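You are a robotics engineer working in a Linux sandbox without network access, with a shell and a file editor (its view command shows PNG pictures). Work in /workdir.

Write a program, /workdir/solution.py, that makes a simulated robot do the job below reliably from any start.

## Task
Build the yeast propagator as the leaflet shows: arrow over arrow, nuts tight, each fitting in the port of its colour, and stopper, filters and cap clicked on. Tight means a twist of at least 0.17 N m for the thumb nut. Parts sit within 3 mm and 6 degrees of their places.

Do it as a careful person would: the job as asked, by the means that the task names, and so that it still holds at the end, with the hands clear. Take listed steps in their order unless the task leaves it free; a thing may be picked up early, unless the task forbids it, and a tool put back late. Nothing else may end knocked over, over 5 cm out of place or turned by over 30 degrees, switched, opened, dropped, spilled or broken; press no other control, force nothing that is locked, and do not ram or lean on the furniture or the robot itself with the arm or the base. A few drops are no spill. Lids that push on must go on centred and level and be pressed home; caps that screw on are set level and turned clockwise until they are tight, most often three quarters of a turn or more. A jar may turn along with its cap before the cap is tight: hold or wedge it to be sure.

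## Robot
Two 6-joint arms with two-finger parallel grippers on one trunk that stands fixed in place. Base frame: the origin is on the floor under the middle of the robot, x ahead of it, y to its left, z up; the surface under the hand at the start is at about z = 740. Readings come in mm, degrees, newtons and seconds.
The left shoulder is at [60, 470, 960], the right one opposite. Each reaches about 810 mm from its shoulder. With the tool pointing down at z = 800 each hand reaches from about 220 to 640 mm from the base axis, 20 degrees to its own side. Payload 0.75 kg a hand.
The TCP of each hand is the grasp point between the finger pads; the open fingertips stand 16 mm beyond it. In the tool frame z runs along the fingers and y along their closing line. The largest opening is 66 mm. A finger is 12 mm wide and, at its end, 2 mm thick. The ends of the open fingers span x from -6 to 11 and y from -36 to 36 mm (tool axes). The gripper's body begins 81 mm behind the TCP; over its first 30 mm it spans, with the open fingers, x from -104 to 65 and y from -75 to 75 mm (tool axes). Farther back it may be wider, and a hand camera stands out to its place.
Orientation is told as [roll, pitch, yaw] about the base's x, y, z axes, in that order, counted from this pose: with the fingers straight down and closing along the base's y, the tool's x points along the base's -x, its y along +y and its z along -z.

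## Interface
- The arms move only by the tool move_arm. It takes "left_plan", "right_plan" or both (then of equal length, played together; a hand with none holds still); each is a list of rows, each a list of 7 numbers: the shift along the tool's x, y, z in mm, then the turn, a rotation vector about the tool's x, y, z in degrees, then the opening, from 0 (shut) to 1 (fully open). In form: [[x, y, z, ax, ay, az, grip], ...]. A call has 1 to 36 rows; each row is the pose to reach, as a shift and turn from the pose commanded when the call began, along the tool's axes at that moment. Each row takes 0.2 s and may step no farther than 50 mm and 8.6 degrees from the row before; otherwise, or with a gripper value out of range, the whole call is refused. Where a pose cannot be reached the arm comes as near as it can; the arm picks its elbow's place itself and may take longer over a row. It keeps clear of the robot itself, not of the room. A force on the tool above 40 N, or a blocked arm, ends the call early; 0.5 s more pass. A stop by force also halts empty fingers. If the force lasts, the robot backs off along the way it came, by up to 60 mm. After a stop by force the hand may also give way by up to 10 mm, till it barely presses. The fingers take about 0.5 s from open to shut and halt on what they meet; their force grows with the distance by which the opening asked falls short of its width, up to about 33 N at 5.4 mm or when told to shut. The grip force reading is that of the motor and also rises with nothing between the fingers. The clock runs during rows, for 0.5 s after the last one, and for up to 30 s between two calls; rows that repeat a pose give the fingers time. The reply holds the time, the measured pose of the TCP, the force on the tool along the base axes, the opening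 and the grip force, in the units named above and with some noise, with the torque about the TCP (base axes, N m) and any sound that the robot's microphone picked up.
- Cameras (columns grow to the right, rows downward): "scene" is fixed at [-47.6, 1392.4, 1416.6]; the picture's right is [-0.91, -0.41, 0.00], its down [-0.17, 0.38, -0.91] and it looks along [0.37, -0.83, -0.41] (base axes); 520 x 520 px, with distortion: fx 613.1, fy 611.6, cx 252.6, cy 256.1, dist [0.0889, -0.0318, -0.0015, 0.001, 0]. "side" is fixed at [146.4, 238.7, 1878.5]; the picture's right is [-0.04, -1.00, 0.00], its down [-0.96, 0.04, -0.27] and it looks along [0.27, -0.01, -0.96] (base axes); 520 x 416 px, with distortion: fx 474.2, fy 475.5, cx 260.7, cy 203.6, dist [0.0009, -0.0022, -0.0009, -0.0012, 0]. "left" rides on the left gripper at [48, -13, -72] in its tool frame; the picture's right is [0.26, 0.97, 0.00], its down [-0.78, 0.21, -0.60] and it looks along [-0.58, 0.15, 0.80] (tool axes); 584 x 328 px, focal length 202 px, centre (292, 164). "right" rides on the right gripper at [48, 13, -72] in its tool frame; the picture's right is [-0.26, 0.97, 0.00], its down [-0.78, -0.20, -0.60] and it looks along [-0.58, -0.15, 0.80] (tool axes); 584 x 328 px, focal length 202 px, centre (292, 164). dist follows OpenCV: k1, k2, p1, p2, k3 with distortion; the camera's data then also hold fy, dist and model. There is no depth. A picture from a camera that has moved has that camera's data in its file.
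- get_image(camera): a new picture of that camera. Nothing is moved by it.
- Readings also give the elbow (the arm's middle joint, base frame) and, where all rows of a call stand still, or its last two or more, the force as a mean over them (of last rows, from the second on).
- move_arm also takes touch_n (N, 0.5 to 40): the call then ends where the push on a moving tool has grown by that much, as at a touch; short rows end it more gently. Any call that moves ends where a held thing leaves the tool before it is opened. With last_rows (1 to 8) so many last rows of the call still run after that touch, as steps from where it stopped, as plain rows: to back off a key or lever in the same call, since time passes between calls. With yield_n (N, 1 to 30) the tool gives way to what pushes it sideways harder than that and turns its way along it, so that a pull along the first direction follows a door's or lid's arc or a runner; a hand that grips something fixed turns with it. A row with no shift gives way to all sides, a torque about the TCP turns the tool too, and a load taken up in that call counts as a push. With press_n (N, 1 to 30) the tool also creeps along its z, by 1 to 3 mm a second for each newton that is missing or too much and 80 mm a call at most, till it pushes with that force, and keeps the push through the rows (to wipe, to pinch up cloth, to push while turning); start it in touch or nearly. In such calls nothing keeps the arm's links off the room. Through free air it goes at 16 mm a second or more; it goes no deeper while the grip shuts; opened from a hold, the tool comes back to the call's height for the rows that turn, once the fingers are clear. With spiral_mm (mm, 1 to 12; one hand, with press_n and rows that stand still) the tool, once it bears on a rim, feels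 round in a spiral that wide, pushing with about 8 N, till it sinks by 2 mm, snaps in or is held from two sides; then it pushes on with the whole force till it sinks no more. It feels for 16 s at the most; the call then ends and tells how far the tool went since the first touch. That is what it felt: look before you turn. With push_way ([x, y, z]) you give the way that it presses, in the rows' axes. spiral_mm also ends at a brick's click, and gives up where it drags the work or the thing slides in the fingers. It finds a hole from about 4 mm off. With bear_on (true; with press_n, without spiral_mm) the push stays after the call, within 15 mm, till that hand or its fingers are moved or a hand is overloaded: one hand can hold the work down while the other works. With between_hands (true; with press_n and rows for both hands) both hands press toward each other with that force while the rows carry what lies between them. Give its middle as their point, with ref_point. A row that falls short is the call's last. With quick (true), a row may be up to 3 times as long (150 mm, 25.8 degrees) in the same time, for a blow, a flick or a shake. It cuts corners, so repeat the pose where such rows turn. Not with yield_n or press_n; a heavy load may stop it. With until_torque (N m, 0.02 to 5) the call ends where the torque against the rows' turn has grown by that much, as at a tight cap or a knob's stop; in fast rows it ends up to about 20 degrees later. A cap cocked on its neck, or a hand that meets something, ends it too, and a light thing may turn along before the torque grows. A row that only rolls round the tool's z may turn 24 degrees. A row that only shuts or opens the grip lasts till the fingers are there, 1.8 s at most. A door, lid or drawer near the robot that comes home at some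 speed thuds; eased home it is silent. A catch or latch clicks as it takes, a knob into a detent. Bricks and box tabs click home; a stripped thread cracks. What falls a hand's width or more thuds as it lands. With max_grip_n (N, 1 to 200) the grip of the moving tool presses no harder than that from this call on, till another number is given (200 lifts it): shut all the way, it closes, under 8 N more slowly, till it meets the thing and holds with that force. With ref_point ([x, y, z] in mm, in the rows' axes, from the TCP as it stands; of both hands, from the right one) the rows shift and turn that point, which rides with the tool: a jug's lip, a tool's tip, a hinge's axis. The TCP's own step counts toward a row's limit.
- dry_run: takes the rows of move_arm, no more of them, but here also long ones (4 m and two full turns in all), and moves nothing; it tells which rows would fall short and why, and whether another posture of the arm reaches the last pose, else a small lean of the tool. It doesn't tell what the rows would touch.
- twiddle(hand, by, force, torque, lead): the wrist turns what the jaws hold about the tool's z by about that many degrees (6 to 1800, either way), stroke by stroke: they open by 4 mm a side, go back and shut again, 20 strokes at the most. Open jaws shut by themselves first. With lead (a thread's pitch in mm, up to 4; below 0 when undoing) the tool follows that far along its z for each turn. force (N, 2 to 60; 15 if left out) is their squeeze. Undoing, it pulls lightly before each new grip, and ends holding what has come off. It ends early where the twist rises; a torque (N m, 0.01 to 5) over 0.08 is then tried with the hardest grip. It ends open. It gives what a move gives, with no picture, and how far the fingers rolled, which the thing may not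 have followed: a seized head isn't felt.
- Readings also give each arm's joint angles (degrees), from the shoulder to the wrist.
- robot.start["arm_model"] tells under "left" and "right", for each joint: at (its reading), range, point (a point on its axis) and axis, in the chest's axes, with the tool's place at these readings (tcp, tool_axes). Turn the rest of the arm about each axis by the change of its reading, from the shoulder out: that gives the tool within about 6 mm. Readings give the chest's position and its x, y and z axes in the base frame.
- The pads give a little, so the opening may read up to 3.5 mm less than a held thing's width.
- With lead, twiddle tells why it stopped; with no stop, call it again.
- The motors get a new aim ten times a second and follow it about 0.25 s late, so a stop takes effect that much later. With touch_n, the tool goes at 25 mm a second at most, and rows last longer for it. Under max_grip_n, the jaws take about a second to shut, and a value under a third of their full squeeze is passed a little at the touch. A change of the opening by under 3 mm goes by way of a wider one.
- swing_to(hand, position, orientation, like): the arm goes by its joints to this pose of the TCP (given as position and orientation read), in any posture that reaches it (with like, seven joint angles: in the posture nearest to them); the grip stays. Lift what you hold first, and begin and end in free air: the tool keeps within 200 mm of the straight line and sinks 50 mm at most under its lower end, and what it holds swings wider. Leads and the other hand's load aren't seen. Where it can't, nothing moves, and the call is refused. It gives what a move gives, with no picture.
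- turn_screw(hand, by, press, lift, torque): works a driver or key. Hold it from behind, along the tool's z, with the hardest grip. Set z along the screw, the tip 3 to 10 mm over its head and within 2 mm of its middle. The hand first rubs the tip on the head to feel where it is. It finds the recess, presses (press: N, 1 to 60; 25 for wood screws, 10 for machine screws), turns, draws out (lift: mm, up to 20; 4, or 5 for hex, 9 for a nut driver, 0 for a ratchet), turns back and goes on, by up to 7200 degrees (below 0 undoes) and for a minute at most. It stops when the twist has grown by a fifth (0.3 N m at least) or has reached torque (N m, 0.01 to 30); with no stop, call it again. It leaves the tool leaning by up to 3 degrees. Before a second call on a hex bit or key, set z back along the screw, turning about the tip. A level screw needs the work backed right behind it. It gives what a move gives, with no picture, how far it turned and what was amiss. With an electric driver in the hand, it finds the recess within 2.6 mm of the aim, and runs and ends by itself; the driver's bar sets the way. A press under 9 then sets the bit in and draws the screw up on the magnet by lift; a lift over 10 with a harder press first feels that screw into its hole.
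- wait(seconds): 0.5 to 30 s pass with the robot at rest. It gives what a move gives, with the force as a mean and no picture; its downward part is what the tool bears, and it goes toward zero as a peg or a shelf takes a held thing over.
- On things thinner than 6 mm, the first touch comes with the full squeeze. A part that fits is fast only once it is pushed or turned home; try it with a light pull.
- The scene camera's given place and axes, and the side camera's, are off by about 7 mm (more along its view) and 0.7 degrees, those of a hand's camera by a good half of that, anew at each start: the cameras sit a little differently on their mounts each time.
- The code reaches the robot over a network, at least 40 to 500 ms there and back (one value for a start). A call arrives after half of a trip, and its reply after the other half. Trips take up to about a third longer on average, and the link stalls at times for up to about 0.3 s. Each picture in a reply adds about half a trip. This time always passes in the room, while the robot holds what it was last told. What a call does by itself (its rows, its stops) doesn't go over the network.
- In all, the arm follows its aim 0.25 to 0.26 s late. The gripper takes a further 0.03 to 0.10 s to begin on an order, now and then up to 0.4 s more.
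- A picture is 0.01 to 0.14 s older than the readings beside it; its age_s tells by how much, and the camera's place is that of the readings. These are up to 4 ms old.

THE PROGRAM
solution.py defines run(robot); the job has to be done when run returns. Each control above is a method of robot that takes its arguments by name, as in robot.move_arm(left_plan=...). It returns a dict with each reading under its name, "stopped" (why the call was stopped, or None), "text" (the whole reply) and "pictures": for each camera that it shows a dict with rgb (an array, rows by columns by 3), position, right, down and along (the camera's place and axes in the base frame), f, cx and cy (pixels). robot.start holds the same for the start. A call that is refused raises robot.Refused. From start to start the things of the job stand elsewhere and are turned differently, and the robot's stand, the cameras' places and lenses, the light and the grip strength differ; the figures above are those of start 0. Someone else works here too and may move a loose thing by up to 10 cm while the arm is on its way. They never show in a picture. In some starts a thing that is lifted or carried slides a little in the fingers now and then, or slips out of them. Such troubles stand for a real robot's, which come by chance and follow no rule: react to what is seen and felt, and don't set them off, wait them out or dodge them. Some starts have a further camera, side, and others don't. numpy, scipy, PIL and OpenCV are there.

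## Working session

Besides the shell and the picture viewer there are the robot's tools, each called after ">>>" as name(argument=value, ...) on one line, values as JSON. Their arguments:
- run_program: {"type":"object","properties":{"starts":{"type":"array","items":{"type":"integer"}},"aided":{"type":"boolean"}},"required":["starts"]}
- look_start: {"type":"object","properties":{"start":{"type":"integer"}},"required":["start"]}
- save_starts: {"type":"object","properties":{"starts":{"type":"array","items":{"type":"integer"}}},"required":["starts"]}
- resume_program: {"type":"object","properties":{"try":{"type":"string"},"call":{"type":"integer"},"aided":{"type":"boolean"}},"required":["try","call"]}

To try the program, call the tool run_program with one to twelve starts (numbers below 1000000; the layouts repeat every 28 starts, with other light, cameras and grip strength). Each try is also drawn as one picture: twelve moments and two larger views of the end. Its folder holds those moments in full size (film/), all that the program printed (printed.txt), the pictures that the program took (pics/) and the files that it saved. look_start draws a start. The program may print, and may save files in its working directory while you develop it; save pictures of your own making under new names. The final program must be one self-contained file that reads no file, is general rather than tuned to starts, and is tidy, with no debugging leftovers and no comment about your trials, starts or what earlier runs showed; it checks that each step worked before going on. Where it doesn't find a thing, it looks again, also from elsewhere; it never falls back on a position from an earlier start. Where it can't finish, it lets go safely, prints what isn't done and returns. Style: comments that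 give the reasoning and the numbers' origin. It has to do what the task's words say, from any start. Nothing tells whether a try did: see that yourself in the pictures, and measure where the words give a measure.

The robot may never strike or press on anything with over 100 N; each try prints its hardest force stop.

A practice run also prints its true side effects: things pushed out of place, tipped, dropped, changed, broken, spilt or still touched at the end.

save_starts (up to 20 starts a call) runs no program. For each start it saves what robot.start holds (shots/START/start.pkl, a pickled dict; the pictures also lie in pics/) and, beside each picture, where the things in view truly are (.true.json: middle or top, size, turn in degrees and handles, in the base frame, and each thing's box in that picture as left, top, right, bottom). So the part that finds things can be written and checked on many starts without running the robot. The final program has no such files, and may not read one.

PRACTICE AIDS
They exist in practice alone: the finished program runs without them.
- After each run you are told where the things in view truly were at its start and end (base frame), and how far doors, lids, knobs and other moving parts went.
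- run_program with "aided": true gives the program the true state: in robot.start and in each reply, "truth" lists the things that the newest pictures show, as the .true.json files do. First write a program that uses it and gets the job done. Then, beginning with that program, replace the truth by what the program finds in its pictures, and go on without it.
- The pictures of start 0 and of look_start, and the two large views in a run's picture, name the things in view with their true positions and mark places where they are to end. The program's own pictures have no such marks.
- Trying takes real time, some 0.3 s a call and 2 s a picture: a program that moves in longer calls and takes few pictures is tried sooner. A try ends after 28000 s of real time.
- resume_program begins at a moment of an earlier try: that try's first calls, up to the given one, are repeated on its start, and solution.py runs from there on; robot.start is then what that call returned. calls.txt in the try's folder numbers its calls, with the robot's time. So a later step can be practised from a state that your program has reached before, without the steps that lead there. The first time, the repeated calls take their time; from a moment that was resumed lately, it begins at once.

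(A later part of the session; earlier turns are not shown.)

```bash
cd /workdir && cat src/c_estimate.py src/d_eye.py
```

```text
# ---------------------------------------------------------------------------- the estimate

def spread(lean=0.0, yaw=0.0, across=0.0, along=0.0):
    """Standard deviations of a frame's turns and shifts, about and along its own axes."""
    return np.array([lean, lean, yaw, across, across, along], float)


def motions(T, point):
    """Turn and shift of a point, for a degree about and a mm along each axis of a pose."""
    axes = T[:3, :3].T
    return np.block([[axes.T, np.zeros((3, 3))], [np.cross(axes, point - T[:3, 3]).T * RAD, axes.T]])


class World:
    """All frames, with one covariance over the six corrections that each of them may get."""

    def __init__(self):
        self.frames, self.things, self.arms = [], [], []
        self.cov = np.zeros((0, 0))

    def state(self):
        """All that fitting changes, so that a guess can be tried and taken back."""
        return self.cov.copy(), [dict(vars(frame)) for frame in self.frames]

    def restore(self, state):
        self.cov = state[0].copy()
        for frame, values in zip(self.frames, state[1]):
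            vars(frame).update(values)

    def absorb(self, effect, information, pull):
        """Kalman step for a measurement of effect @ corrections, given by its normal equations."""
        link = self.cov @ effect.T
        gain = link @ np.linalg.inv(np.eye(6) + information @ effect @ link)
        self.cov -= gain @ information @ link.T
        self.cov = (self.cov + self.cov.T) / 2
        for frame, step in zip(self.frames, (gain @ pull).reshape(-1, 6)):
            frame.nudge(step)


class Frame:
    """An uncertain pose relative to a parent frame, or to the robot's base."""

    def __init__(self, world, parent, local, sigma):
        self.world, self.parent, self.local = world, parent, local
        self.rows = slice(len(world.cov), len(world.cov) + 6)
        world.frames.append(self)
        world.cov = np.pad(world.cov, (0, 6))
        self.doubt(sigma)

    @property
    def pose(self):
        return self.local if self.parent is None else self.parent.pose @ self.local

    def doubt(self, sigma, keep=1.0):
        """Adds uncertainty, as six standard deviations or as what about() gives. keep is the share
        of the former error that lasts."""
        cov = self.world.cov
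        cov[self.rows] *= keep
        cov[:, self.rows] *= keep
        root = np.diag(sigma) if np.ndim(sigma) == 1 else sigma
        cov[self.rows, self.rows] += root @ root.T

    def about(self, T, sigma):
        """Standard deviations about and along the axes of another pose, in this frame's terms."""
        T = inverse(self.pose) @ T
        return motions(T, np.zeros(3)) * sigma

    def attach(self, parent, sigma, at=None):
        """Hangs the frame on another parent, at a pose in the base frame or where it is."""
        at = self.pose if at is None else at
        self.parent = parent
        self.local = at if parent is None else inverse(parent.pose) @ at
        self.doubt(sigma, keep=0)

    def nudge(self, step):
        self.local = self.local @ pose(step[3:], step[:3])

    def motions(self, point):
        """How a point that rides on this frame moves with each of the frame's corrections."""
        return motions(self.pose, point)

    def effect(self, point):
        """The same for all corrections in the world, through the chain of parents."""
        out = np.zeros((6, len(self.world.cov))) if self.parent is None else self.parent.effect(point)
        out[:, self.rows] = self.motions(point)
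        return out


class Chain(Frame):
    """An arm from shoulder to tool. Its six corrections are the offsets of the joints' readings."""

    def __init__(self, world, parent, sigma):
        super().__init__(world, parent, np.eye(4), sigma)
        self.offsets = np.zeros(6)
        self.read(np.zeros(6))

    def read(self, q):
        self.q = q
        self.local, self.axes, self.points = forward(q + self.offsets)

    def nudge(self, step):
        self.offsets = self.offsets + step
        self.read(self.q)

    def motions(self, point):
        T = self.parent.pose
        axes = self.axes @ T[:3, :3].T
        return np.vstack([axes.T, np.cross(axes, point - carry(T, self.points)).T * RAD])


class Thing(Frame):
    """A frame with a shape. Its play is how far it may have moved without the program's doing."""

    def __init__(self, world, name, shape, parent, local, sigma):
        super().__init__(world, parent, local, sigma)
        self.name, self.shape, self.play = name, shape, spread()

    @property
    def middle(self):
        return carry(self.pose, self.shape.middle)


# ---------------------------------------------------------------------------- pictures

class View:
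    """One picture of a hand camera, with the readings of both arms at that moment."""
    STEP = 0.5      # px between the samples across an edge
    SAMPLES = np.random.default_rng(0).normal(size=(6, 700))

    def __init__(self, arm, picture):
        self.arm, self.world = arm, arm.world
        self.rgb, self.f = picture['rgb'], picture['f']
        self.centre = np.array([picture['cx'], picture['cy']]) - 0.5    # pixel 0 spans 0 to 1
        self.limits = np.array(self.rgb.shape[1::-1]) - 1
        self.readings = [(a, a.chain.q, a.width) for a in self.world.arms]

    def recall(self):
        for arm, q, width in self.readings:
            arm.read(q, width)

    def balanced(self, blur=0.6):
        """The picture with its colour cast taken out, scaled so that the table's brightness is 1."""
        return cv2.GaussianBlur(self.rgb * self.arm.gains.astype(np.float32), (0, 0), blur)

    def image(self):
        return self.balanced()

    def pixels(self, points, camera):
        p = carry(inverse(camera), points)
        return p[..., :2] / np.maximum(p[..., 2:], 1e-3) * self.f + self.centre

    def shows(self, pixels, border=3):
        return ((pixels > border) & (pixels < self.limits - border)).all(-1)

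    def unhidden(self, points, eye, things, own=None):
        """Which points neither a thing nor a gripper hides."""
        solids = [(t.shape, t.pose, -0.3 if t is own else 0.0) for t in things if t is own or not t.shape.clear]
        solids += [(shape, T, 1.2 if arm is self.arm else 3.0) for arm in self.world.arms
                   for shape, T in arm.gripper(arm.tool.pose, arm.width)]
        rays = points - eye
        lengths = norm(rays, axis=1)
        seen = np.ones(len(points), bool)
        for shape, T, margin in solids:
            centre = carry(T, shape.middle) - eye
            along = (rays @ centre / lengths).clip(0, lengths)
            near = seen & (centre @ centre - 2 * along * (rays @ centre / lengths) + along ** 2
                           < (shape.size + 4) ** 2)
            if near.any():
                back = inverse(T)
                seen[near] = ~shape.hides(carry(back, eye), carry(back, points[near]), margin)
        return seen

    def edge_points(self, thing, T, camera):
        """For the thing at pose T: pixels of its visible edges, their normals, and how far each
        moves along its normal when the thing turns about its middle or shifts."""
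        eye, middle = camera[:3, 3], carry(T, thing.shape.middle)
        gap = max(2.5 * norm(middle - eye) / self.f, thing.shape.size / 30)
        points, tangents, numbers = thing.shape.outline(carry(inverse(T), eye), gap)
        tangents = tangents @ T[:3, :3].T
        seen = self.shows(self.pixels(carry(T, points), camera))
        if seen.any() and thing.shape is not FINGERTIPS:
            former, thing.local = thing.local, thing.local @ inverse(thing.pose) @ T
            seen[seen] = self.unhidden(carry(T, points[seen]), eye, self.world.things, thing)
            thing.local = former
        points, tangents = carry(T, points[seen]), tangents[seen]
        pixels = self.pixels(points, camera)
        slopes = np.stack([self.pixels(points + 0.1 * e, camera) - pixels for e in (X, Y, Z)], -1) * 10
        normals = np.einsum('nij,nj->ni', slopes, tangents)[:, ::-1] * (1, -1)
        normals /= norm(normals, axis=1, keepdims=True) + 1e-9
        shift = np.einsum('ni,nij->nj', normals, slopes)
        self.debug_points = points, numbers[seen]  # DEBUG
        return pixels, normals, np.hstack([np.cross(points - middle, shift) * RAD, shift])

    def edges_across(self, pixels, normals, reach, faint):
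        """Along each normal: offsets, how surely an edge lies there (0 to 1), and its exact offset."""
        offsets = np.arange(-reach - 1, reach + 1.1, self.STEP)
        colours = 0
        for aside in (-1, 0, 1):
            p = (pixels + aside * normals[:, ::-1] * (1, -1))[:, None] + offsets[:, None] * normals[:, None]
            colours += cv2.remap(self.image, p.astype(np.float32), None, cv2.INTER_LINEAR,
                                 borderMode=cv2.BORDER_REPLICATE) / 3
        change = colours[:, 3:] - colours[:, :-3]
        grey = change.mean(-1, keepdims=True)
        # Shading changes the brightness and hardly the hue, so a change of hue counts more.
        slope = np.sqrt(grey[..., 0] ** 2 + 3 * ((change - grey) ** 2).sum(-1))
        before, here, after = slope[:, :-2], slope[:, 1:-1], slope[:, 2:]
        offsets = offsets[1:-4] + 1.5 * self.STEP
        contrast = here / (colours[:, 2:-3].mean(-1) + 0.3)
        sure = np.where((here > before) & (here >= after), contrast ** 2 / (contrast ** 2 + faint ** 2), 0)
        exact = offsets + self.STEP * np.clip((before - after) / (2 * (before + after) - 4 * here - 1e-9), -1, 1)
        return offsets, sure.astype(np.float32), exact, contrast

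    def best_guess(self, pixels, normals, moves, cov, faint):
        """Tries poses all over the uncertainty, since the nearest edges may be the wrong ones."""
        values, vectors = np.linalg.eigh(cov)
        root = vectors * np.sqrt(values.clip(0))
        moves = moves @ root
        sigma = np.percentile(norm(moves, axis=1), 90)
        if sigma < 0.5:
            return np.zeros(6)
        offsets, sure, _, _ = self.edges_across(pixels, normals, min(3 * sigma + 2, 40) // 1, faint)
        best, width = np.zeros(6), 1.4
        rows = np.arange(len(pixels))[:, None]
        while width * sigma > 0.4:
            blur = max(0.6, 0.2 * width * sigma) / self.STEP
            near = (cv2.GaussianBlur(sure, (0, 1), blur) * blur * 2.5).clip(0, 1)
            tries = best[:, None] + width * self.SAMPLES
            columns = np.rint((moves @ tries - offsets[0]) / self.STEP).astype(int)
            score = near[rows, columns.clip(0, len(offsets) - 1)].mean(0) - 0.004 * (tries ** 2).sum(0)
            best, width = tries[:, score.argmax()], width * 0.35
        return root @ best

    def match(self, thing):
        """Fits a thing's edges. Gives the share of them that were found and the measurement for
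        the estimate, or None where too little of the thing is in view."""
        camera, start, middle = self.arm.camera.pose, thing.pose, thing.middle
        effect = thing.effect(middle) - self.arm.camera.effect(middle)
        cov = effect @ self.world.cov @ effect.T
        step = np.zeros(6)
        faint = 0.02 if thing.shape.clear else 0.035    # the contrast of an edge that counts half
        for tolerance in (None, 1.2, 0.8):
            T = pose(middle + step[3:], step[:3]) @ shifted(start, -middle)
            pixels, normals, moves = self.edge_points(thing, T, camera)
            if len(pixels) < 12:
                return None
            if tolerance is None:
                step = self.best_guess(pixels, normals, moves, cov, faint)
                continue
            _, sure, exact, contrast = self.edges_across(pixels, normals, 3, faint)
            pick = (np.sqrt(contrast) * (sure > 0) * np.exp(-0.5 * (exact / tolerance) ** 2)).argmax(1)
            sure, found = (a[np.arange(len(pick)), pick] for a in (sure, exact))
            found = found + moves @ step
            # Neighbouring points share their errors, so a thing counts as 40 points of 0.35 px at most.
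            worth = min(0.5, 40 / len(pixels)) / 0.35 ** 2
            for _ in range(4):
                miss = found - moves @ step
                weights = sure / (1 + (miss / (0.6 * tolerance)) ** 2) ** 2
                information, pull = worth * (moves.T * weights) @ moves, worth * moves.T @ (weights * found)
                step = np.linalg.solve(np.eye(6) + cov @ information, cov @ pull)
        self.last = thing, pixels, miss, sure, moves, step  # DEBUG
        return np.mean(sure * (abs(miss) < 1.0)), effect, information, pull

    def fit(self, thing):
        """Lets the estimate learn from a thing's edges if they match, and gives their share."""
        found = self.match(thing)
        if found is not None and found[0] > MATCH:
            self.world.absorb(*found[1:])
        return found and found[0]

    def nearness(self, thing):
        """How large a thing is in the picture; 0 if it is too far or behind the camera."""
        camera, size = self.arm.camera.pose, thing.shape.size
        ray = thing.middle - camera[:3, 3]
        return size / norm(ray) * (len(thing.shape.edges) > 0 and norm(ray) < 420 + size and ray @ camera[:3, 2] > -size)


def track(views, thing, wary):
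    """Fits a thing to pictures of one moment, and gives the mean share of its edges that match. If
    it matches badly, and clearly better within its play, it is taken to have moved."""
    def attempt(order):
        shares = {view.arm.tool: view.fit(thing) for view in order}
        shares = {tool: share for tool, share in shares.items() if share is not None}
        # The camera of the hand that holds it sees at once whether it has slid.
        return shares and (np.mean(list(shares.values())), shares.get(thing.parent), world.state())

    world = thing.world
    thing.doubt(thing.play * wary / 10)
    start = world.state()
    if not (first := attempt(views)):
        return None
    share, in_hand, state = first
    if thing.play.any() and (in_hand or share) < (0.65 if wary else 0.45):
        needed = max(share + 0.12, 0.5 if wary else 0.75)
        for order in itertools.permutations(views):
            world.restore(start)
            thing.doubt(thing.play)
            before = thing.pose  # DEBUG
            if (moved := attempt(order)) and moved[0] > needed:
                log('moved', thing.name, share, moved[0], (thing.pose - before)[:3, 3], turn_of(thing.pose @ inverse(before)))  # DEBUG
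                needed = share = moved[0]
                state = moved[2]
        world.restore(state)
    return share


def study(views, wary=()):
    """Fits all things in view, the largest first. Gives the shares of their edges that match."""
    near = {thing: [view for view in views if view.nearness(thing)] for thing in views[0].world.things}
    order = sorted(near, key=lambda thing: -max(view.nearness(thing) for view in views))
    shares = {thing: track(near[thing], thing, thing in wary) for thing in order}
    return {thing: share for thing, share in shares.items() if share is not None}


MATCH = 0.42    # share of a thing's edges that must be found; on the bare table it is about 0.1


# ---------------------------------------------------------------------------- an arm's readings

class Limb:
    """Where an arm truly is: its readings, corrected by what the pictures have taught."""
    SLACK = spread(0.06, 0.06, 0.3, 0.3)    # what joint offsets and camera mount leave unexplained

    def __init__(self, world, side, start):
        self.world, self.side = world, side
        sign = 1 if side == 'left' else -1
        self.signs = np.array([-sign, 1, 0, 1, -sign, 1, -sign])    # of the seven joint readings
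        self.shoulder = np.array(start['chest position']).round() + start['arm_model'][side]['point'][1]
        self.base = Frame(world, None, pose(self.shoulder), spread(0.1, 0.1, 2, 2))
        self.chain = Chain(world, self.base, (1.5, 1.5, 1.5, 4, 4, 5))
        self.tool = Frame(world, self.chain, np.eye(4), self.SLACK)
        # The camera's given place, less a small offset of its own, is a reading of the tool's pose.
        read, seen = self.reading(start), self.camera_reading(start['pictures'][side])
        self.mount = placed(inverse(read) @ seen, (48.35, -12.8 * sign, -72.4))
        self.camera_offset = (seen - read @ self.mount)[:3, 3]
        self.camera = Frame(world, self.tool, self.mount, spread(0.4, 0.4, 2.5, 6))
        self.tips = Thing(world, 'fingertips', FINGERTIPS, self.tool, np.eye(4), spread(0.05, 0.05, 0.1, 0.2))
        self.gains = np.ones(3)
        self.note(start)
        world.arms.append(self)

    def reading(self, reply):
        T = pose(reply[self.side + '_position'])
        T[:3, :3] = Rotation.from_euler('xyz', reply[self.side + '_orientation'], degrees=True).as_matrix()
        return T @ DOWN

    @staticmethod
    def camera_reading(picture):
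        u, _, v = np.linalg.svd(np.transpose([picture['right'], picture['down'], picture['along']]))
        T = pose(picture['position'])
        T[:3, :3] = u @ v
        return T

    def joints(self, reading, roll):
        return backward(shifted(reading, -self.shoulder), roll)[0]

    def note(self, reply):
        roll = reply[self.side + '_joint angles'][4] * self.signs[4]
        self.read(self.joints(self.reading(reply), roll), reply[self.side + '_grip_width'])

    def read(self, q, width):
        """Takes new readings. What was learnt about the slack fades as the joints turn."""
        keep = np.exp(-max(0, norm(q - self.chain.q) - 0.1) / 25)
        self.tool.local = pose(keep * self.tool.local[:3, 3], keep * turn_of(self.tool.local))
        self.tool.doubt(self.SLACK * np.sqrt(1 - keep ** 2), keep)
        self.chain.read(q)
        self.width = width

    def view(self, picture):
        reading = shifted(self.camera_reading(picture), -self.camera_offset) @ inverse(self.mount)
        self.read(self.joints(reading, self.chain.q[3]), self.width)
        return View(self, picture)

    @staticmethod
    def gripper(T, width):
        """The gripper's solids at tool pose T."""
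        return [(PALM, T)] + [(FINGERS[s], T @ pose(s * width / 2 * Y)) for s in FINGERS]
```

```bash
cd /workdir && cat src/e_find.py src/f_arm.py
```

```text
# ---------------------------------------------------------------------------- colours

TABLE_COLOUR = np.array([0.945, 1.095, 0.96])    # relative to grey
TABLE_AREA = np.array([[250, -420], [760, 830]])    # x and y between which parts are looked for
HUES = dict(red=(-15, 8), gasket=(4, 18), orange=(15, 32), yellow=(39, 60), green=(115, 165),
            blue=(200, 235), purple=(250, 290))


def balance(arm, views):
    """Sets a camera's colour gains from the table, which fills most of the work area."""
    colours = []
    ground = np.mgrid[270:660:10, -300:700:10, TABLE:TABLE + 1].reshape(3, -1).T
    for view in views:
        view.recall()
        pixels = view.pixels(ground, arm.camera.pose)
        columns, rows = pixels[view.shows(pixels)].astype(int).T
        colours.append(view.rgb[rows, columns].astype(float))
    colours = np.vstack(colours)
    colours = colours[colours.mean(1) > 0.55 * np.percentile(colours.mean(1), 85)]     # not the fingers
    tint = colours / colours.mean(1, keepdims=True)
    table = norm(tint - np.median(tint, 0), axis=1) < 0.04
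    arm.gains = TABLE_COLOUR / np.median(colours[table], 0)


def paints(view):
    """How much each pixel has of each colour, from 0 to 1."""
    image = view.balanced(0.8)
    hue, saturation, value = cv2.split(cv2.cvtColor(image, cv2.COLOR_RGB2HSV))
    vivid = ((saturation - 0.3) / 0.2).clip(0, 1) * (value > 0.25)
    out = {name: vivid * (abs(wrap(hue - (a + b) / 2)) < (b - a) / 2) for name, (a, b) in HUES.items()}
    light = image.mean(-1)
    greenness = (image[..., 1] - (image[..., 0] + image[..., 2]) / 2) / (light + 0.01)
    out['black'] = ((0.55 - light) / 0.2).clip(0, 1) * (1 - vivid)
    out['grey'] = ((0.12 - greenness) / 0.1).clip(0, 1) * (1 - vivid) * (1 - out['black'])
    out['white'] = out['grey'] * ((light - 1.0) / 0.2).clip(0, 1)
    out['clear'] = ((0.145 - greenness) / 0.03).clip(-1, 1) * (greenness > 0.06) * (1 - vivid)
    return out


# ---------------------------------------------------------------------------- first calibration

def spots(view):
    """Small coloured patches that lie whole in the picture: colour and ray in the camera's axes."""
    found, colours = [], paints(view)
    fingers = cv2.morphologyEx((colours['black'] > 0.5).astype(np.uint8), cv2.MORPH_OPEN, np.ones((25, 25)))
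    fingers = cv2.dilate(fingers, np.ones((7, 7)))
    for colour in ('red', 'orange', 'yellow', 'green', 'blue', 'purple'):
        mask = (colours[colour] > 0.5).astype(np.uint8)
        for contour in cv2.findContours(mask, cv2.RETR_EXTERNAL, cv2.CHAIN_APPROX_NONE)[0]:
            rim, moments = contour[:, 0], cv2.moments(cv2.convexHull(contour))
            if (20 < moments['m00'] < 1500 and cv2.contourArea(contour) > 0.7 * moments['m00']
                    and view.shows(rim, 1).all() and not fingers[rim[:, 1], rim[:, 0]].any()):
                centre = np.array([moments['m10'], moments['m01']]) / moments['m00']
                found.append((colour, np.append((centre - view.centre) / view.f, 1)))
    return found


def agree(world, views):
    """Corrects the arms until spots of one colour fall on the same places in all the views."""
    seen = [(view, spots(view)) for view in views]
    level = TABLE + 15      # the mean height of ports, arrows and small parts

    def pairs():
        places, slopes, colours, owners = [], [], [], []
        for number, (view, found) in enumerate(seen):
            view.recall()
            camera = view.arm.camera.pose
            effect = view.arm.camera.effect(camera[:3, 3])
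            effect[:, view.arm.tool.rows] = 0
            for colour, ray in found:
                ray = camera[:3, :3] @ ray
                reach = ray * (level - camera[2, 3]) / min(ray[2], -1e-3)
                place = camera[:3, 3] + reach
                if norm(reach) < 520 and 230 < place[0] < 640 and -420 < place[1] < 760:
                    shift = effect[3:] + np.cross(effect[:3].T, reach).T * RAD
                    places.append(place[:2])
                    slopes.append(shift[:2] - np.outer(ray[:2] / ray[2], shift[2]))
                    colours.append(colour)
                    owners.append((number, world.arms.index(view.arm)))
        places, slopes, colours, owners = map(np.array, (places, slopes, colours, owners))
        if len(places) < 12:
            raise Trouble('the survey shows too few parts')
        i, j = np.nonzero((colours[:, None] == colours) & (owners[:, :1] < owners[:, 0]))
        near = norm(places[i] - places[j], axis=1) < 160
        i, j = i[near], j[near]
        return places[i] - places[j], slopes[i] - slopes[j], owners[i, 1], owners[j, 1]

    def apply(step):
        for frame, part in zip(world.frames, step.reshape(-1, 6)):
            frame.nudge(part)

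    prior = np.linalg.inv(world.cov + 1e-9 * np.eye(len(world.cov)))
    total = np.zeros(len(prior))
    gaps, slopes, first, second = pairs()
    for number, arm in enumerate(world.arms):
        # The wrist's offsets are large enough to pair the wrong spots, so they are tried out first.
        own = (first == number) & (second == number)
        tries = np.zeros((len(prior), 9 ** 3))
        tries[arm.chain.rows][3:] = np.mgrid[-10:11:2.5, -10:11:2.5, -10:11:2.5].reshape(3, -1)
        misses = ((gaps[own, :, None] + slopes[own] @ tries) ** 2).sum(1)
        total += tries[:, np.exp(-misses / (2 * 12 ** 2)).sum(0).argmax()]
    apply(total)
    for radius in (20, 16, 13, 10, 8, 6, 5, 4, 4):
        gaps, slopes, _, _ = pairs()
        weights = np.exp(-(gaps ** 2).sum(1) / (2 * radius ** 2)) / (2 * radius ** 2)
        information = np.einsum('p,pai,paj->ij', weights, slopes, slopes) + prior
        step = -np.linalg.solve(information, np.einsum('p,pai,pa->i', weights, slopes, gaps) + prior @ total)
        total += step
        apply(step)
    world.cov = np.linalg.inv(information)


# ---------------------------------------------------------------------------- finding parts

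def ring(colour, height, inner, outer, weight=1.0, at=(0, 0)):
    return colour, height, inner, outer, weight, np.array(at[:2], float)


def patch(colour, height, radius):
    """A patch of a colour with none of it around."""
    return [ring(colour, height, 0, radius - 2), ring(colour, height, radius + 5, radius + 12, -1)]


# What an upright part looks like in slices at its own heights. Rings off the axis tell its yaw.
LOOKS = {
    STAND: [ring('blue', 36, 0, 60, 0.5), ring('blue', 36, 76, 96, 0.5), ring('blue', 36, 66, 72, -0.5),
            ring('blue', 36, 108, 116, -0.5), ring('orange', 36, 0, 5, 0.5, at=(-81, 0))],
    PLATE: [ring('grey', 6, 58, 94), ring('grey', 6, 100, 110, -1), ring('orange', 6, 0, 5, 0.5, at=(-81, 0))],
    GASKET: [ring('gasket', 10, 58, 68)],
    CAGE: [ring('grey', 3, 53, 59, 1.3), ring('grey', 3, 64, 72, -0.7), ring('grey', 3, 25, 47, -0.6)]
          + [ring('grey', 3, 0, 3, 0.03, at=polar(r, a)) for r in (25, 40) for a in (0, 90, 180, 270)],
    VESSEL: [ring('clear', z, a, b, w) for z in (2, 50, 103) for a, b, w in ((45, 63, 0.22), (70, 85, -0.22))],
    NUT: patch('orange', 18, 12),
    EXHAUST_FILTER: patch('purple', 22, 19),
    CAP: patch('yellow', 12, 8),
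    STOPPER: patch('black', 19, 9),
    IMPELLER: [ring('grey', 8, 9, 22, 1.4), ring('grey', 8, 29, 36, -1.4), ring('grey', 28, 5, 8, 0.4)]
              + [ring('grey', 10, 0, 2, 0.02, at=polar(20, a)) for a in range(0, 360, 60)],
    AIR_FILTER: [ring('white', 24, 0, 13), ring('grey', 24, 21, 28, -1)],
}


class Plan:
    """Views laid over each other on level planes: what truly lies in a plane falls together."""
    CELL = 2.0

    def __init__(self, views):
        self.xs, self.ys = (np.arange(a, b, self.CELL) for a, b in zip(*TABLE_AREA + [[-110], [110]]))
        self.grid = np.stack(np.meshgrid(self.xs, self.ys, indexing='ij'), -1)
        self.inside = ((self.grid > TABLE_AREA[0]) & (self.grid < TABLE_AREA[1])).all(-1)
        self.views, self.layers, self.slices = views, [], {}
        for view in views:
            view.recall()
            camera = view.arm.camera.pose
            pixels = np.mgrid[1.5:view.limits[1]:4, 1.5:view.limits[0]:4][::-1].transpose(1, 2, 0)
            rays = np.dstack([(pixels - view.centre) / view.f, np.ones(pixels.shape[:2])]) @ camera[:3, :3].T
            rays /= norm(rays, axis=2, keepdims=True)
            free = view.unhidden(camera[:3, 3] + 130 * rays.reshape(-1, 3), camera[:3, 3], things=[])
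            # Steep and near looks count most: they see the finest and are the least often hidden.
            worth = (free.reshape(rays.shape[:2]) * (-rays[..., 2]).clip(0) ** 3).astype(np.float32)
            worth = cv2.resize(cv2.erode(worth, np.ones((3, 3))), view.rgb.shape[1::-1])
            lens = np.array([[view.f, 0, view.centre[0]], [0, view.f, view.centre[1]], [0, 0, 1]])
            self.layers.append((lens @ inverse(camera)[:3], worth * (250 / (camera[2, 3] - TABLE)) ** 2, paints(view)))

    def slice(self, colour, height):
        """The mean share of a colour over the plane at a height above the table."""
        if (colour, height) not in self.slices:
            total = np.zeros(self.grid.shape, np.float32)
            cells = np.array([[0, self.CELL, self.xs[0]], [self.CELL, 0, self.ys[0]], [0, 0, TABLE + height], [0, 0, 1]])
            for projection, worth, colours in self.layers:
                warp = projection @ cells
                ahead = warp[2, 1] * np.arange(len(self.xs))[:, None] + warp[2, 0] * np.arange(len(self.ys)) > -warp[2, 2]
                layer = np.dstack([colours[colour] * worth, worth]).astype(np.float32)
                cv2.add(total, cv2.warpPerspective(layer, warp, ahead.shape[::-1], flags=cv2.INTER_LINEAR | cv2.WARP_INVERSE_MAP),
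                        total, ahead.view(np.uint8))
            self.slices[colour, height] = total[..., 0] / (total[..., 1] + 0.1)
        return self.slices[colour, height]

    def response(self, colour, height, inner, outer, weight):
        steps = np.arange(-(outer // self.CELL), outer // self.CELL + 1) * self.CELL
        radii = np.hypot(steps[:, None], steps)
        kernel = ((radii >= inner) & (radii <= outer)).astype(np.float32)
        return cv2.filter2D(self.slice(colour, height), -1, kernel * weight / kernel.sum())

    def guesses(self, looks, allowed):
        """The best scores and poses for a part's looks among the allowed cells."""
        centred = sum(self.response(*r[:5]) for r in looks if not r[5].any())
        centred = np.where(allowed & self.inside, centred, -9)
        aside = [(self.response(*r[:5]), r[5]) for r in looks if r[5].any()]
        yaws, found = np.arange(-180, 180), []
        for _ in range(4):
            cell = np.unravel_index(centred.argmax(), centred.shape)
            scores = np.full(len(yaws), centred[cell])
            for response, at in aside:
                i, j = np.rint(cell + polar(norm(at), yaws + bearing(at))[:, :2] / self.CELL).astype(int).T
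                scores += response[i.clip(0, len(self.xs) - 1), j.clip(0, len(self.ys) - 1)]
            scores = cv2.blur(np.tile(scores, 3)[None], (5, 1))[0, 360:720]
            found.append((scores.max(), pose((*self.grid[cell], TABLE), Z * yaws[scores.argmax()])))
            centred[norm(self.grid - self.grid[cell], axis=-1) < 15] = -9
        return [f for f in found if f[0] > max(f[0] for f in found) - 0.3]

    def free(self, shape, things):
        """The cells where a shape would not stand in one of the things."""
        allowed = np.ones(self.grid.shape[:2], bool)
        radius = footprint(shape) if shape is not RACK else 10
        for thing in things:
            T = thing.pose
            if thing.shape is RACK:
                local = (self.grid - T[:2, 3]) @ T[:2, :2]
                allowed &= (abs(local - (115, 0)) > np.array([140, 25]) + radius - 8).any(-1)
            elif thing.parent is None:
                allowed &= norm(self.grid - thing.middle[:2], axis=-1) > footprint(thing.shape) + radius - 8
        return allowed

    def locate(self, thing, looks, riders=(), near=None):
        """Puts a thing where its colours are and its edges, or those of what rides on it, match
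        best. Tells whether it is there."""
        world = thing.world
        others = [t for t in world.things if t is not thing]
        allowed = self.free(thing.shape, others)
        if near is not None:
            allowed &= norm(self.grid - near[:2], axis=-1) < 140
        turns = any(r[5].any() for r in looks)
        world.things = others + [thing] + [t for t in riders if t not in others]
        start, results = world.state(), []
        for score, T in self.guesses(looks, allowed):
            for yaw in (0, -6, 6) if thing.shape is STAND else (0,):    # pillars look alike
                world.restore(start)
                thing.attach(None, spread(0, 3 * turns, 4, 0), T @ spin(Z, yaw))
                results.append((score, self.match(list(riders) or [thing]), world.state()))
        score, share, state = max(results, key=lambda r: r[0] + 2 * r[1])
        log('locate', thing.name, [(round(a, 2), round(b, 2)) for a, b, _ in results])  # DEBUG
        found = share > MATCH and score > (0.08 if thing.shape is VESSEL else 0.3)
        world.restore(state if found else start)
        if not found:
            world.things = others
        return found

    def match(self, things):
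        """The mean share of edges that match in the views that show the things best."""
        points = np.vstack([carry(t.pose, t.shape.skin[::1 + len(t.shape.skin) // 40]) for t in things])
        others = [t for t in things[0].world.things if t not in things]
        merits = {}
        for view in self.views:
            view.recall()
            camera = view.arm.camera.pose
            shown = points[view.shows(view.pixels(points, camera))]
            if len(shown):
                merits[view] = (view.unhidden(shown, camera[:3, 3], others).sum()
                                / norm(points.mean(0) - camera[:3, 3]))
        shares = []
        for view in sorted(merits, key=merits.get, reverse=True)[:4]:
            view.recall()
            for thing in things:
                found = view.match(thing)
                if found is not None:
                    shares.append(found[0])
                    view.world.absorb(*found[1:])
        return np.mean(shares) if shares else 0.0


def footprint(shape):
    return norm(shape.skin[:, :2], axis=1).max()


# ---------------------------------------------------------------------------- moving an arm

def eased(count):
    """Shares of a way, up to 1, whose steps are shorter at both ends."""
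    shares = np.linspace(0, 1, count + 1)[1:]
    return shares - 0.3 * np.sin(2 * np.pi * shares) / (2 * np.pi)


class Arm(Limb):
    """Moves the true tool. Every joint stays off its command by its sag and its friction, so the
    commands are worked out joint by joint, and the errors that remain are learnt."""
    STIFFNESS = np.array([43, 265, 227, 78, 37, 10.4]) * RAD    # N m a degree

    def __init__(self, rig, side):
        super().__init__(rig.world, side, rig.robot.start)
        self.rig = rig
        self.command = self.reading(rig.robot.start)
        self.opening = OPEN
        self.learnt = self.unloaded = np.zeros((2, 6))
        self.held = None

    @property
    def pose(self):
        return self.tool.pose

    def azimuth(self, point):
        return bearing(point - self.shoulder)

    def solve(self, T, roll=0.0):
        """The readings at which the true tool has the pose T, and the reach that is left over."""
        q, spare = backward(inverse(self.base.pose) @ T @ inverse(self.tool.local), roll)
        return q - self.chain.offsets, spare

    def reaches(self, T, spare=8):
        q, left = self.solve(T)
        return left > spare and (q > LOWEST).all() and (q < HIGHEST).all()

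    def lag(self, q, way):
        """Reading less command, for joints that last rose (way 1), fell (-1) or shall rest (0)."""
        T, _, points = forward(q)
        out = polar(1 / 300, q[0])
        elbow = 0.62 * (points[3] - points[2]) @ out + 0.3 * (T[:3, 3] - points[3]) @ out
        shoulder = points[2] @ out + elbow      # both in proportion to gravity's torque
        rising = self.learnt[0] + (-0.17, 0.03 + 0.15 * shoulder, 0.15 * elbow, -0.22, -0.17, -0.1)
        falling = self.learnt[1] + (0.17, 0.45 + 1.15 * shoulder, 1.5 * elbow, 0.22, 0.17, 0.15)
        return (rising + falling) / 2 + way * (rising - falling) / 2

    def strain(self, q, wrench, point):
        """By how much the commands must lead for a force (N) and torque (N m) at a point."""
        _, axes, points = forward(q + self.chain.offsets)
        levers = (point - carry(self.base.pose, points)) / 1000
        return (axes * (np.cross(levers, wrench[:3]) + wrench[3:])).sum(1) / self.STIFFNESS

    def call(self, name, **arguments):
        reply = self.rig.call(name, **arguments)
        if reply['stopped']:
            self.command = self.reading(reply)
        return reply

    def swing(self, T):
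        """Goes by the joints, in free air. This also makes the command known again."""
        q = self.solve(T)[0]
        self.command = shifted(forward(q - self.lag(q, 0))[0], self.shoulder)
        angles = Rotation.from_matrix((self.command @ DOWN)[:3, :3]).as_euler('xyz', degrees=True)
        self.call('swing_to', hand=self.side, position=self.command[:3, 3].tolist(), orientation=angles.tolist(),
                  like=(np.insert(q, 2, 0) * self.signs).tolist())

    def play(self, commands, **options):
        """Sends commands (joint angles) as rows, within the limits of a row and of a call."""
        poses, former, pace = [], self.command, 3 if options.get('quick') else 1
        for q in commands:
            goal = shifted(forward(q)[0], self.shoulder)
            step = inverse(former) @ goal
            count = int(max(norm(step[:3, 3]) / 48, norm(turn_of(step)) / 8.2) / pace) + 1
            poses += [former @ pose(step[:3, 3] * k / count, turn_of(step) * k / count) for k in range(1, count + 1)]
            former = goal
        while poses:
            rows, back = [], inverse(self.command)
            while poses and len(rows) < 36 and norm(turn_of(back @ poses[0])) < 170:
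                self.command = poses.pop(0)
                step = back @ self.command
                rows.append([*step[:3, 3].tolist(), *turn_of(step).tolist(), float(min(self.opening / OPEN, 1))])
            reply = self.call('move_arm', **{self.side + '_plan': rows}, **options)
            if reply['stopped']:
                raise Trouble(f"the {self.side} arm was stopped: {reply['stopped']}")
        return reply

    def follow(self, path, learn=True, rest=1, **options):
        """Takes the tool through the poses of a path, a row each."""
        commands, former, last_way, latest = [], self.chain.q, None, np.zeros(6)
        for T in path:
            q = self.solve(T, former[3] + self.chain.offsets[3])[0]
            way = np.sign(q - former) * (abs(q - former) > 0.03)
            if last_way is None:    # first takes up the friction, so that all joints set off together
                commands.append(former - self.lag(former, way))
            elif not way.any():
                way = last_way
            commands.append(q - self.lag(q, way))
            former, last_way, latest = q, way, np.where(way, way, latest)
        reply = self.play(commands + commands[-1:] * rest, **options)
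        miss = self.chain.q - q
        if norm((self.pose - path[-1])[:3, 3]) > 30:
            raise Trouble(f'the {self.side} arm fell short of its goal')
        if learn:
            self.learnt = self.learnt + 0.6 * miss.clip(-0.8, 0.8) * np.array([latest > 0, latest < 0])
        log('follow', self.side, path[-1][:3, 3], 'off', (self.pose - path[-1])[:3, 3], 'way', latest.astype(int), 'miss', miss, 'F', reply[self.side + '_wrist_force'])  # DEBUG
        return reply

    def line(self, start, goal, step=45.0):
        """Poses from start to goal, about step apart and closer at the ends. They turn with the
        waist, so that the arm reaches all of them if it reaches both ends."""
        waists = [self.azimuth(T[:3, 3]) for T in (start, goal)]
        a, b = (spin(Z, -w) @ shifted(T, -self.shoulder) for w, T in zip(waists, (start, goal)))
        turn = turn_of(inverse(a) @ b)
        length = max(norm(goal[:3, 3] - start[:3, 3]), 6 * norm(turn_of(inverse(start) @ goal)))
        shares = eased(int(1.3 * length / step) + 1)
        return [shifted(spin(Z, waists[0] + s * (waists[1] - waists[0]))
                        @ placed(a @ pose(turn=s * turn), a[:3, 3] + s * (b - a)[:3, 3]), self.shoulder) for s in shares]

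    def arc(self, start, goal, step=45.0):
        """Like line, but with all joints turning evenly, which is safe where the wrist is straight."""
        a, b = self.solve(start, self.chain.q[3])[0], self.solve(goal)[0]
        count = int(1.3 * max(norm(goal[:3, 3] - start[:3, 3]), 4 * abs(b - a).max()) / step) + 1
        return [self.base.pose @ forward(a + s * (b - a) + self.chain.offsets)[0] @ self.tool.local for s in eased(count)]

    def move(self, goal, step=45.0, **options):
        return self.follow(self.line(self.pose, goal, step), **options)

    def come_down(self, goal, run=8.0, **options):
        """Reaches a pose from straight above, so that friction holds back the joints the same way
        each time and what was learnt about it applies."""
        top = shifted(goal, max(run, (self.pose - goal)[2, 3] - 4) * Z)
        return self.follow(self.line(self.pose, top, 10) + [top] + self.line(top, goal, 8), **options)

    def settle(self, goal, across, along, tries=3):
        """Comes down to a pose until the tool is there to within so many mm."""
        for _ in range(tries):
            self.come_down(goal)
            off = (self.pose - goal)[:3, 3]
            if norm(off[:2]) < across and abs(off[2]) < along:
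                break

    def press(self, force, point):
        """Pushes down at a point from where the tool is, with a force (N) that grows row by row."""
        q = self.chain.q
        lead = self.strain(q, np.array([0, 0, -force, 0, 0, 0]), point)
        shares = np.linspace(0, 1, int(force / 3) + 2).tolist() + [1]
        reply = self.play([q - self.lag(q, np.sign(lead)) + share * lead for share in shares])
        log('press', force, 'dq', self.chain.q - q, 'F', reply[self.side + '_wrist_force'], 'at', self.pose[:3, 3])  # DEBUG
        return reply

    def grip(self, opening, rest=3, **options):
        """Sets the opening (mm) while the joints rest in the middle of their friction."""
        self.opening, self.learnt = opening, self.unloaded      # the load is about to change
        q = self.chain.q
        return self.play([q - self.lag(q, 0)] * rest, **options)

    def snap(self):
        return self.view(self.rig.robot.get_image(camera=self.side)['pictures'][self.side])
```

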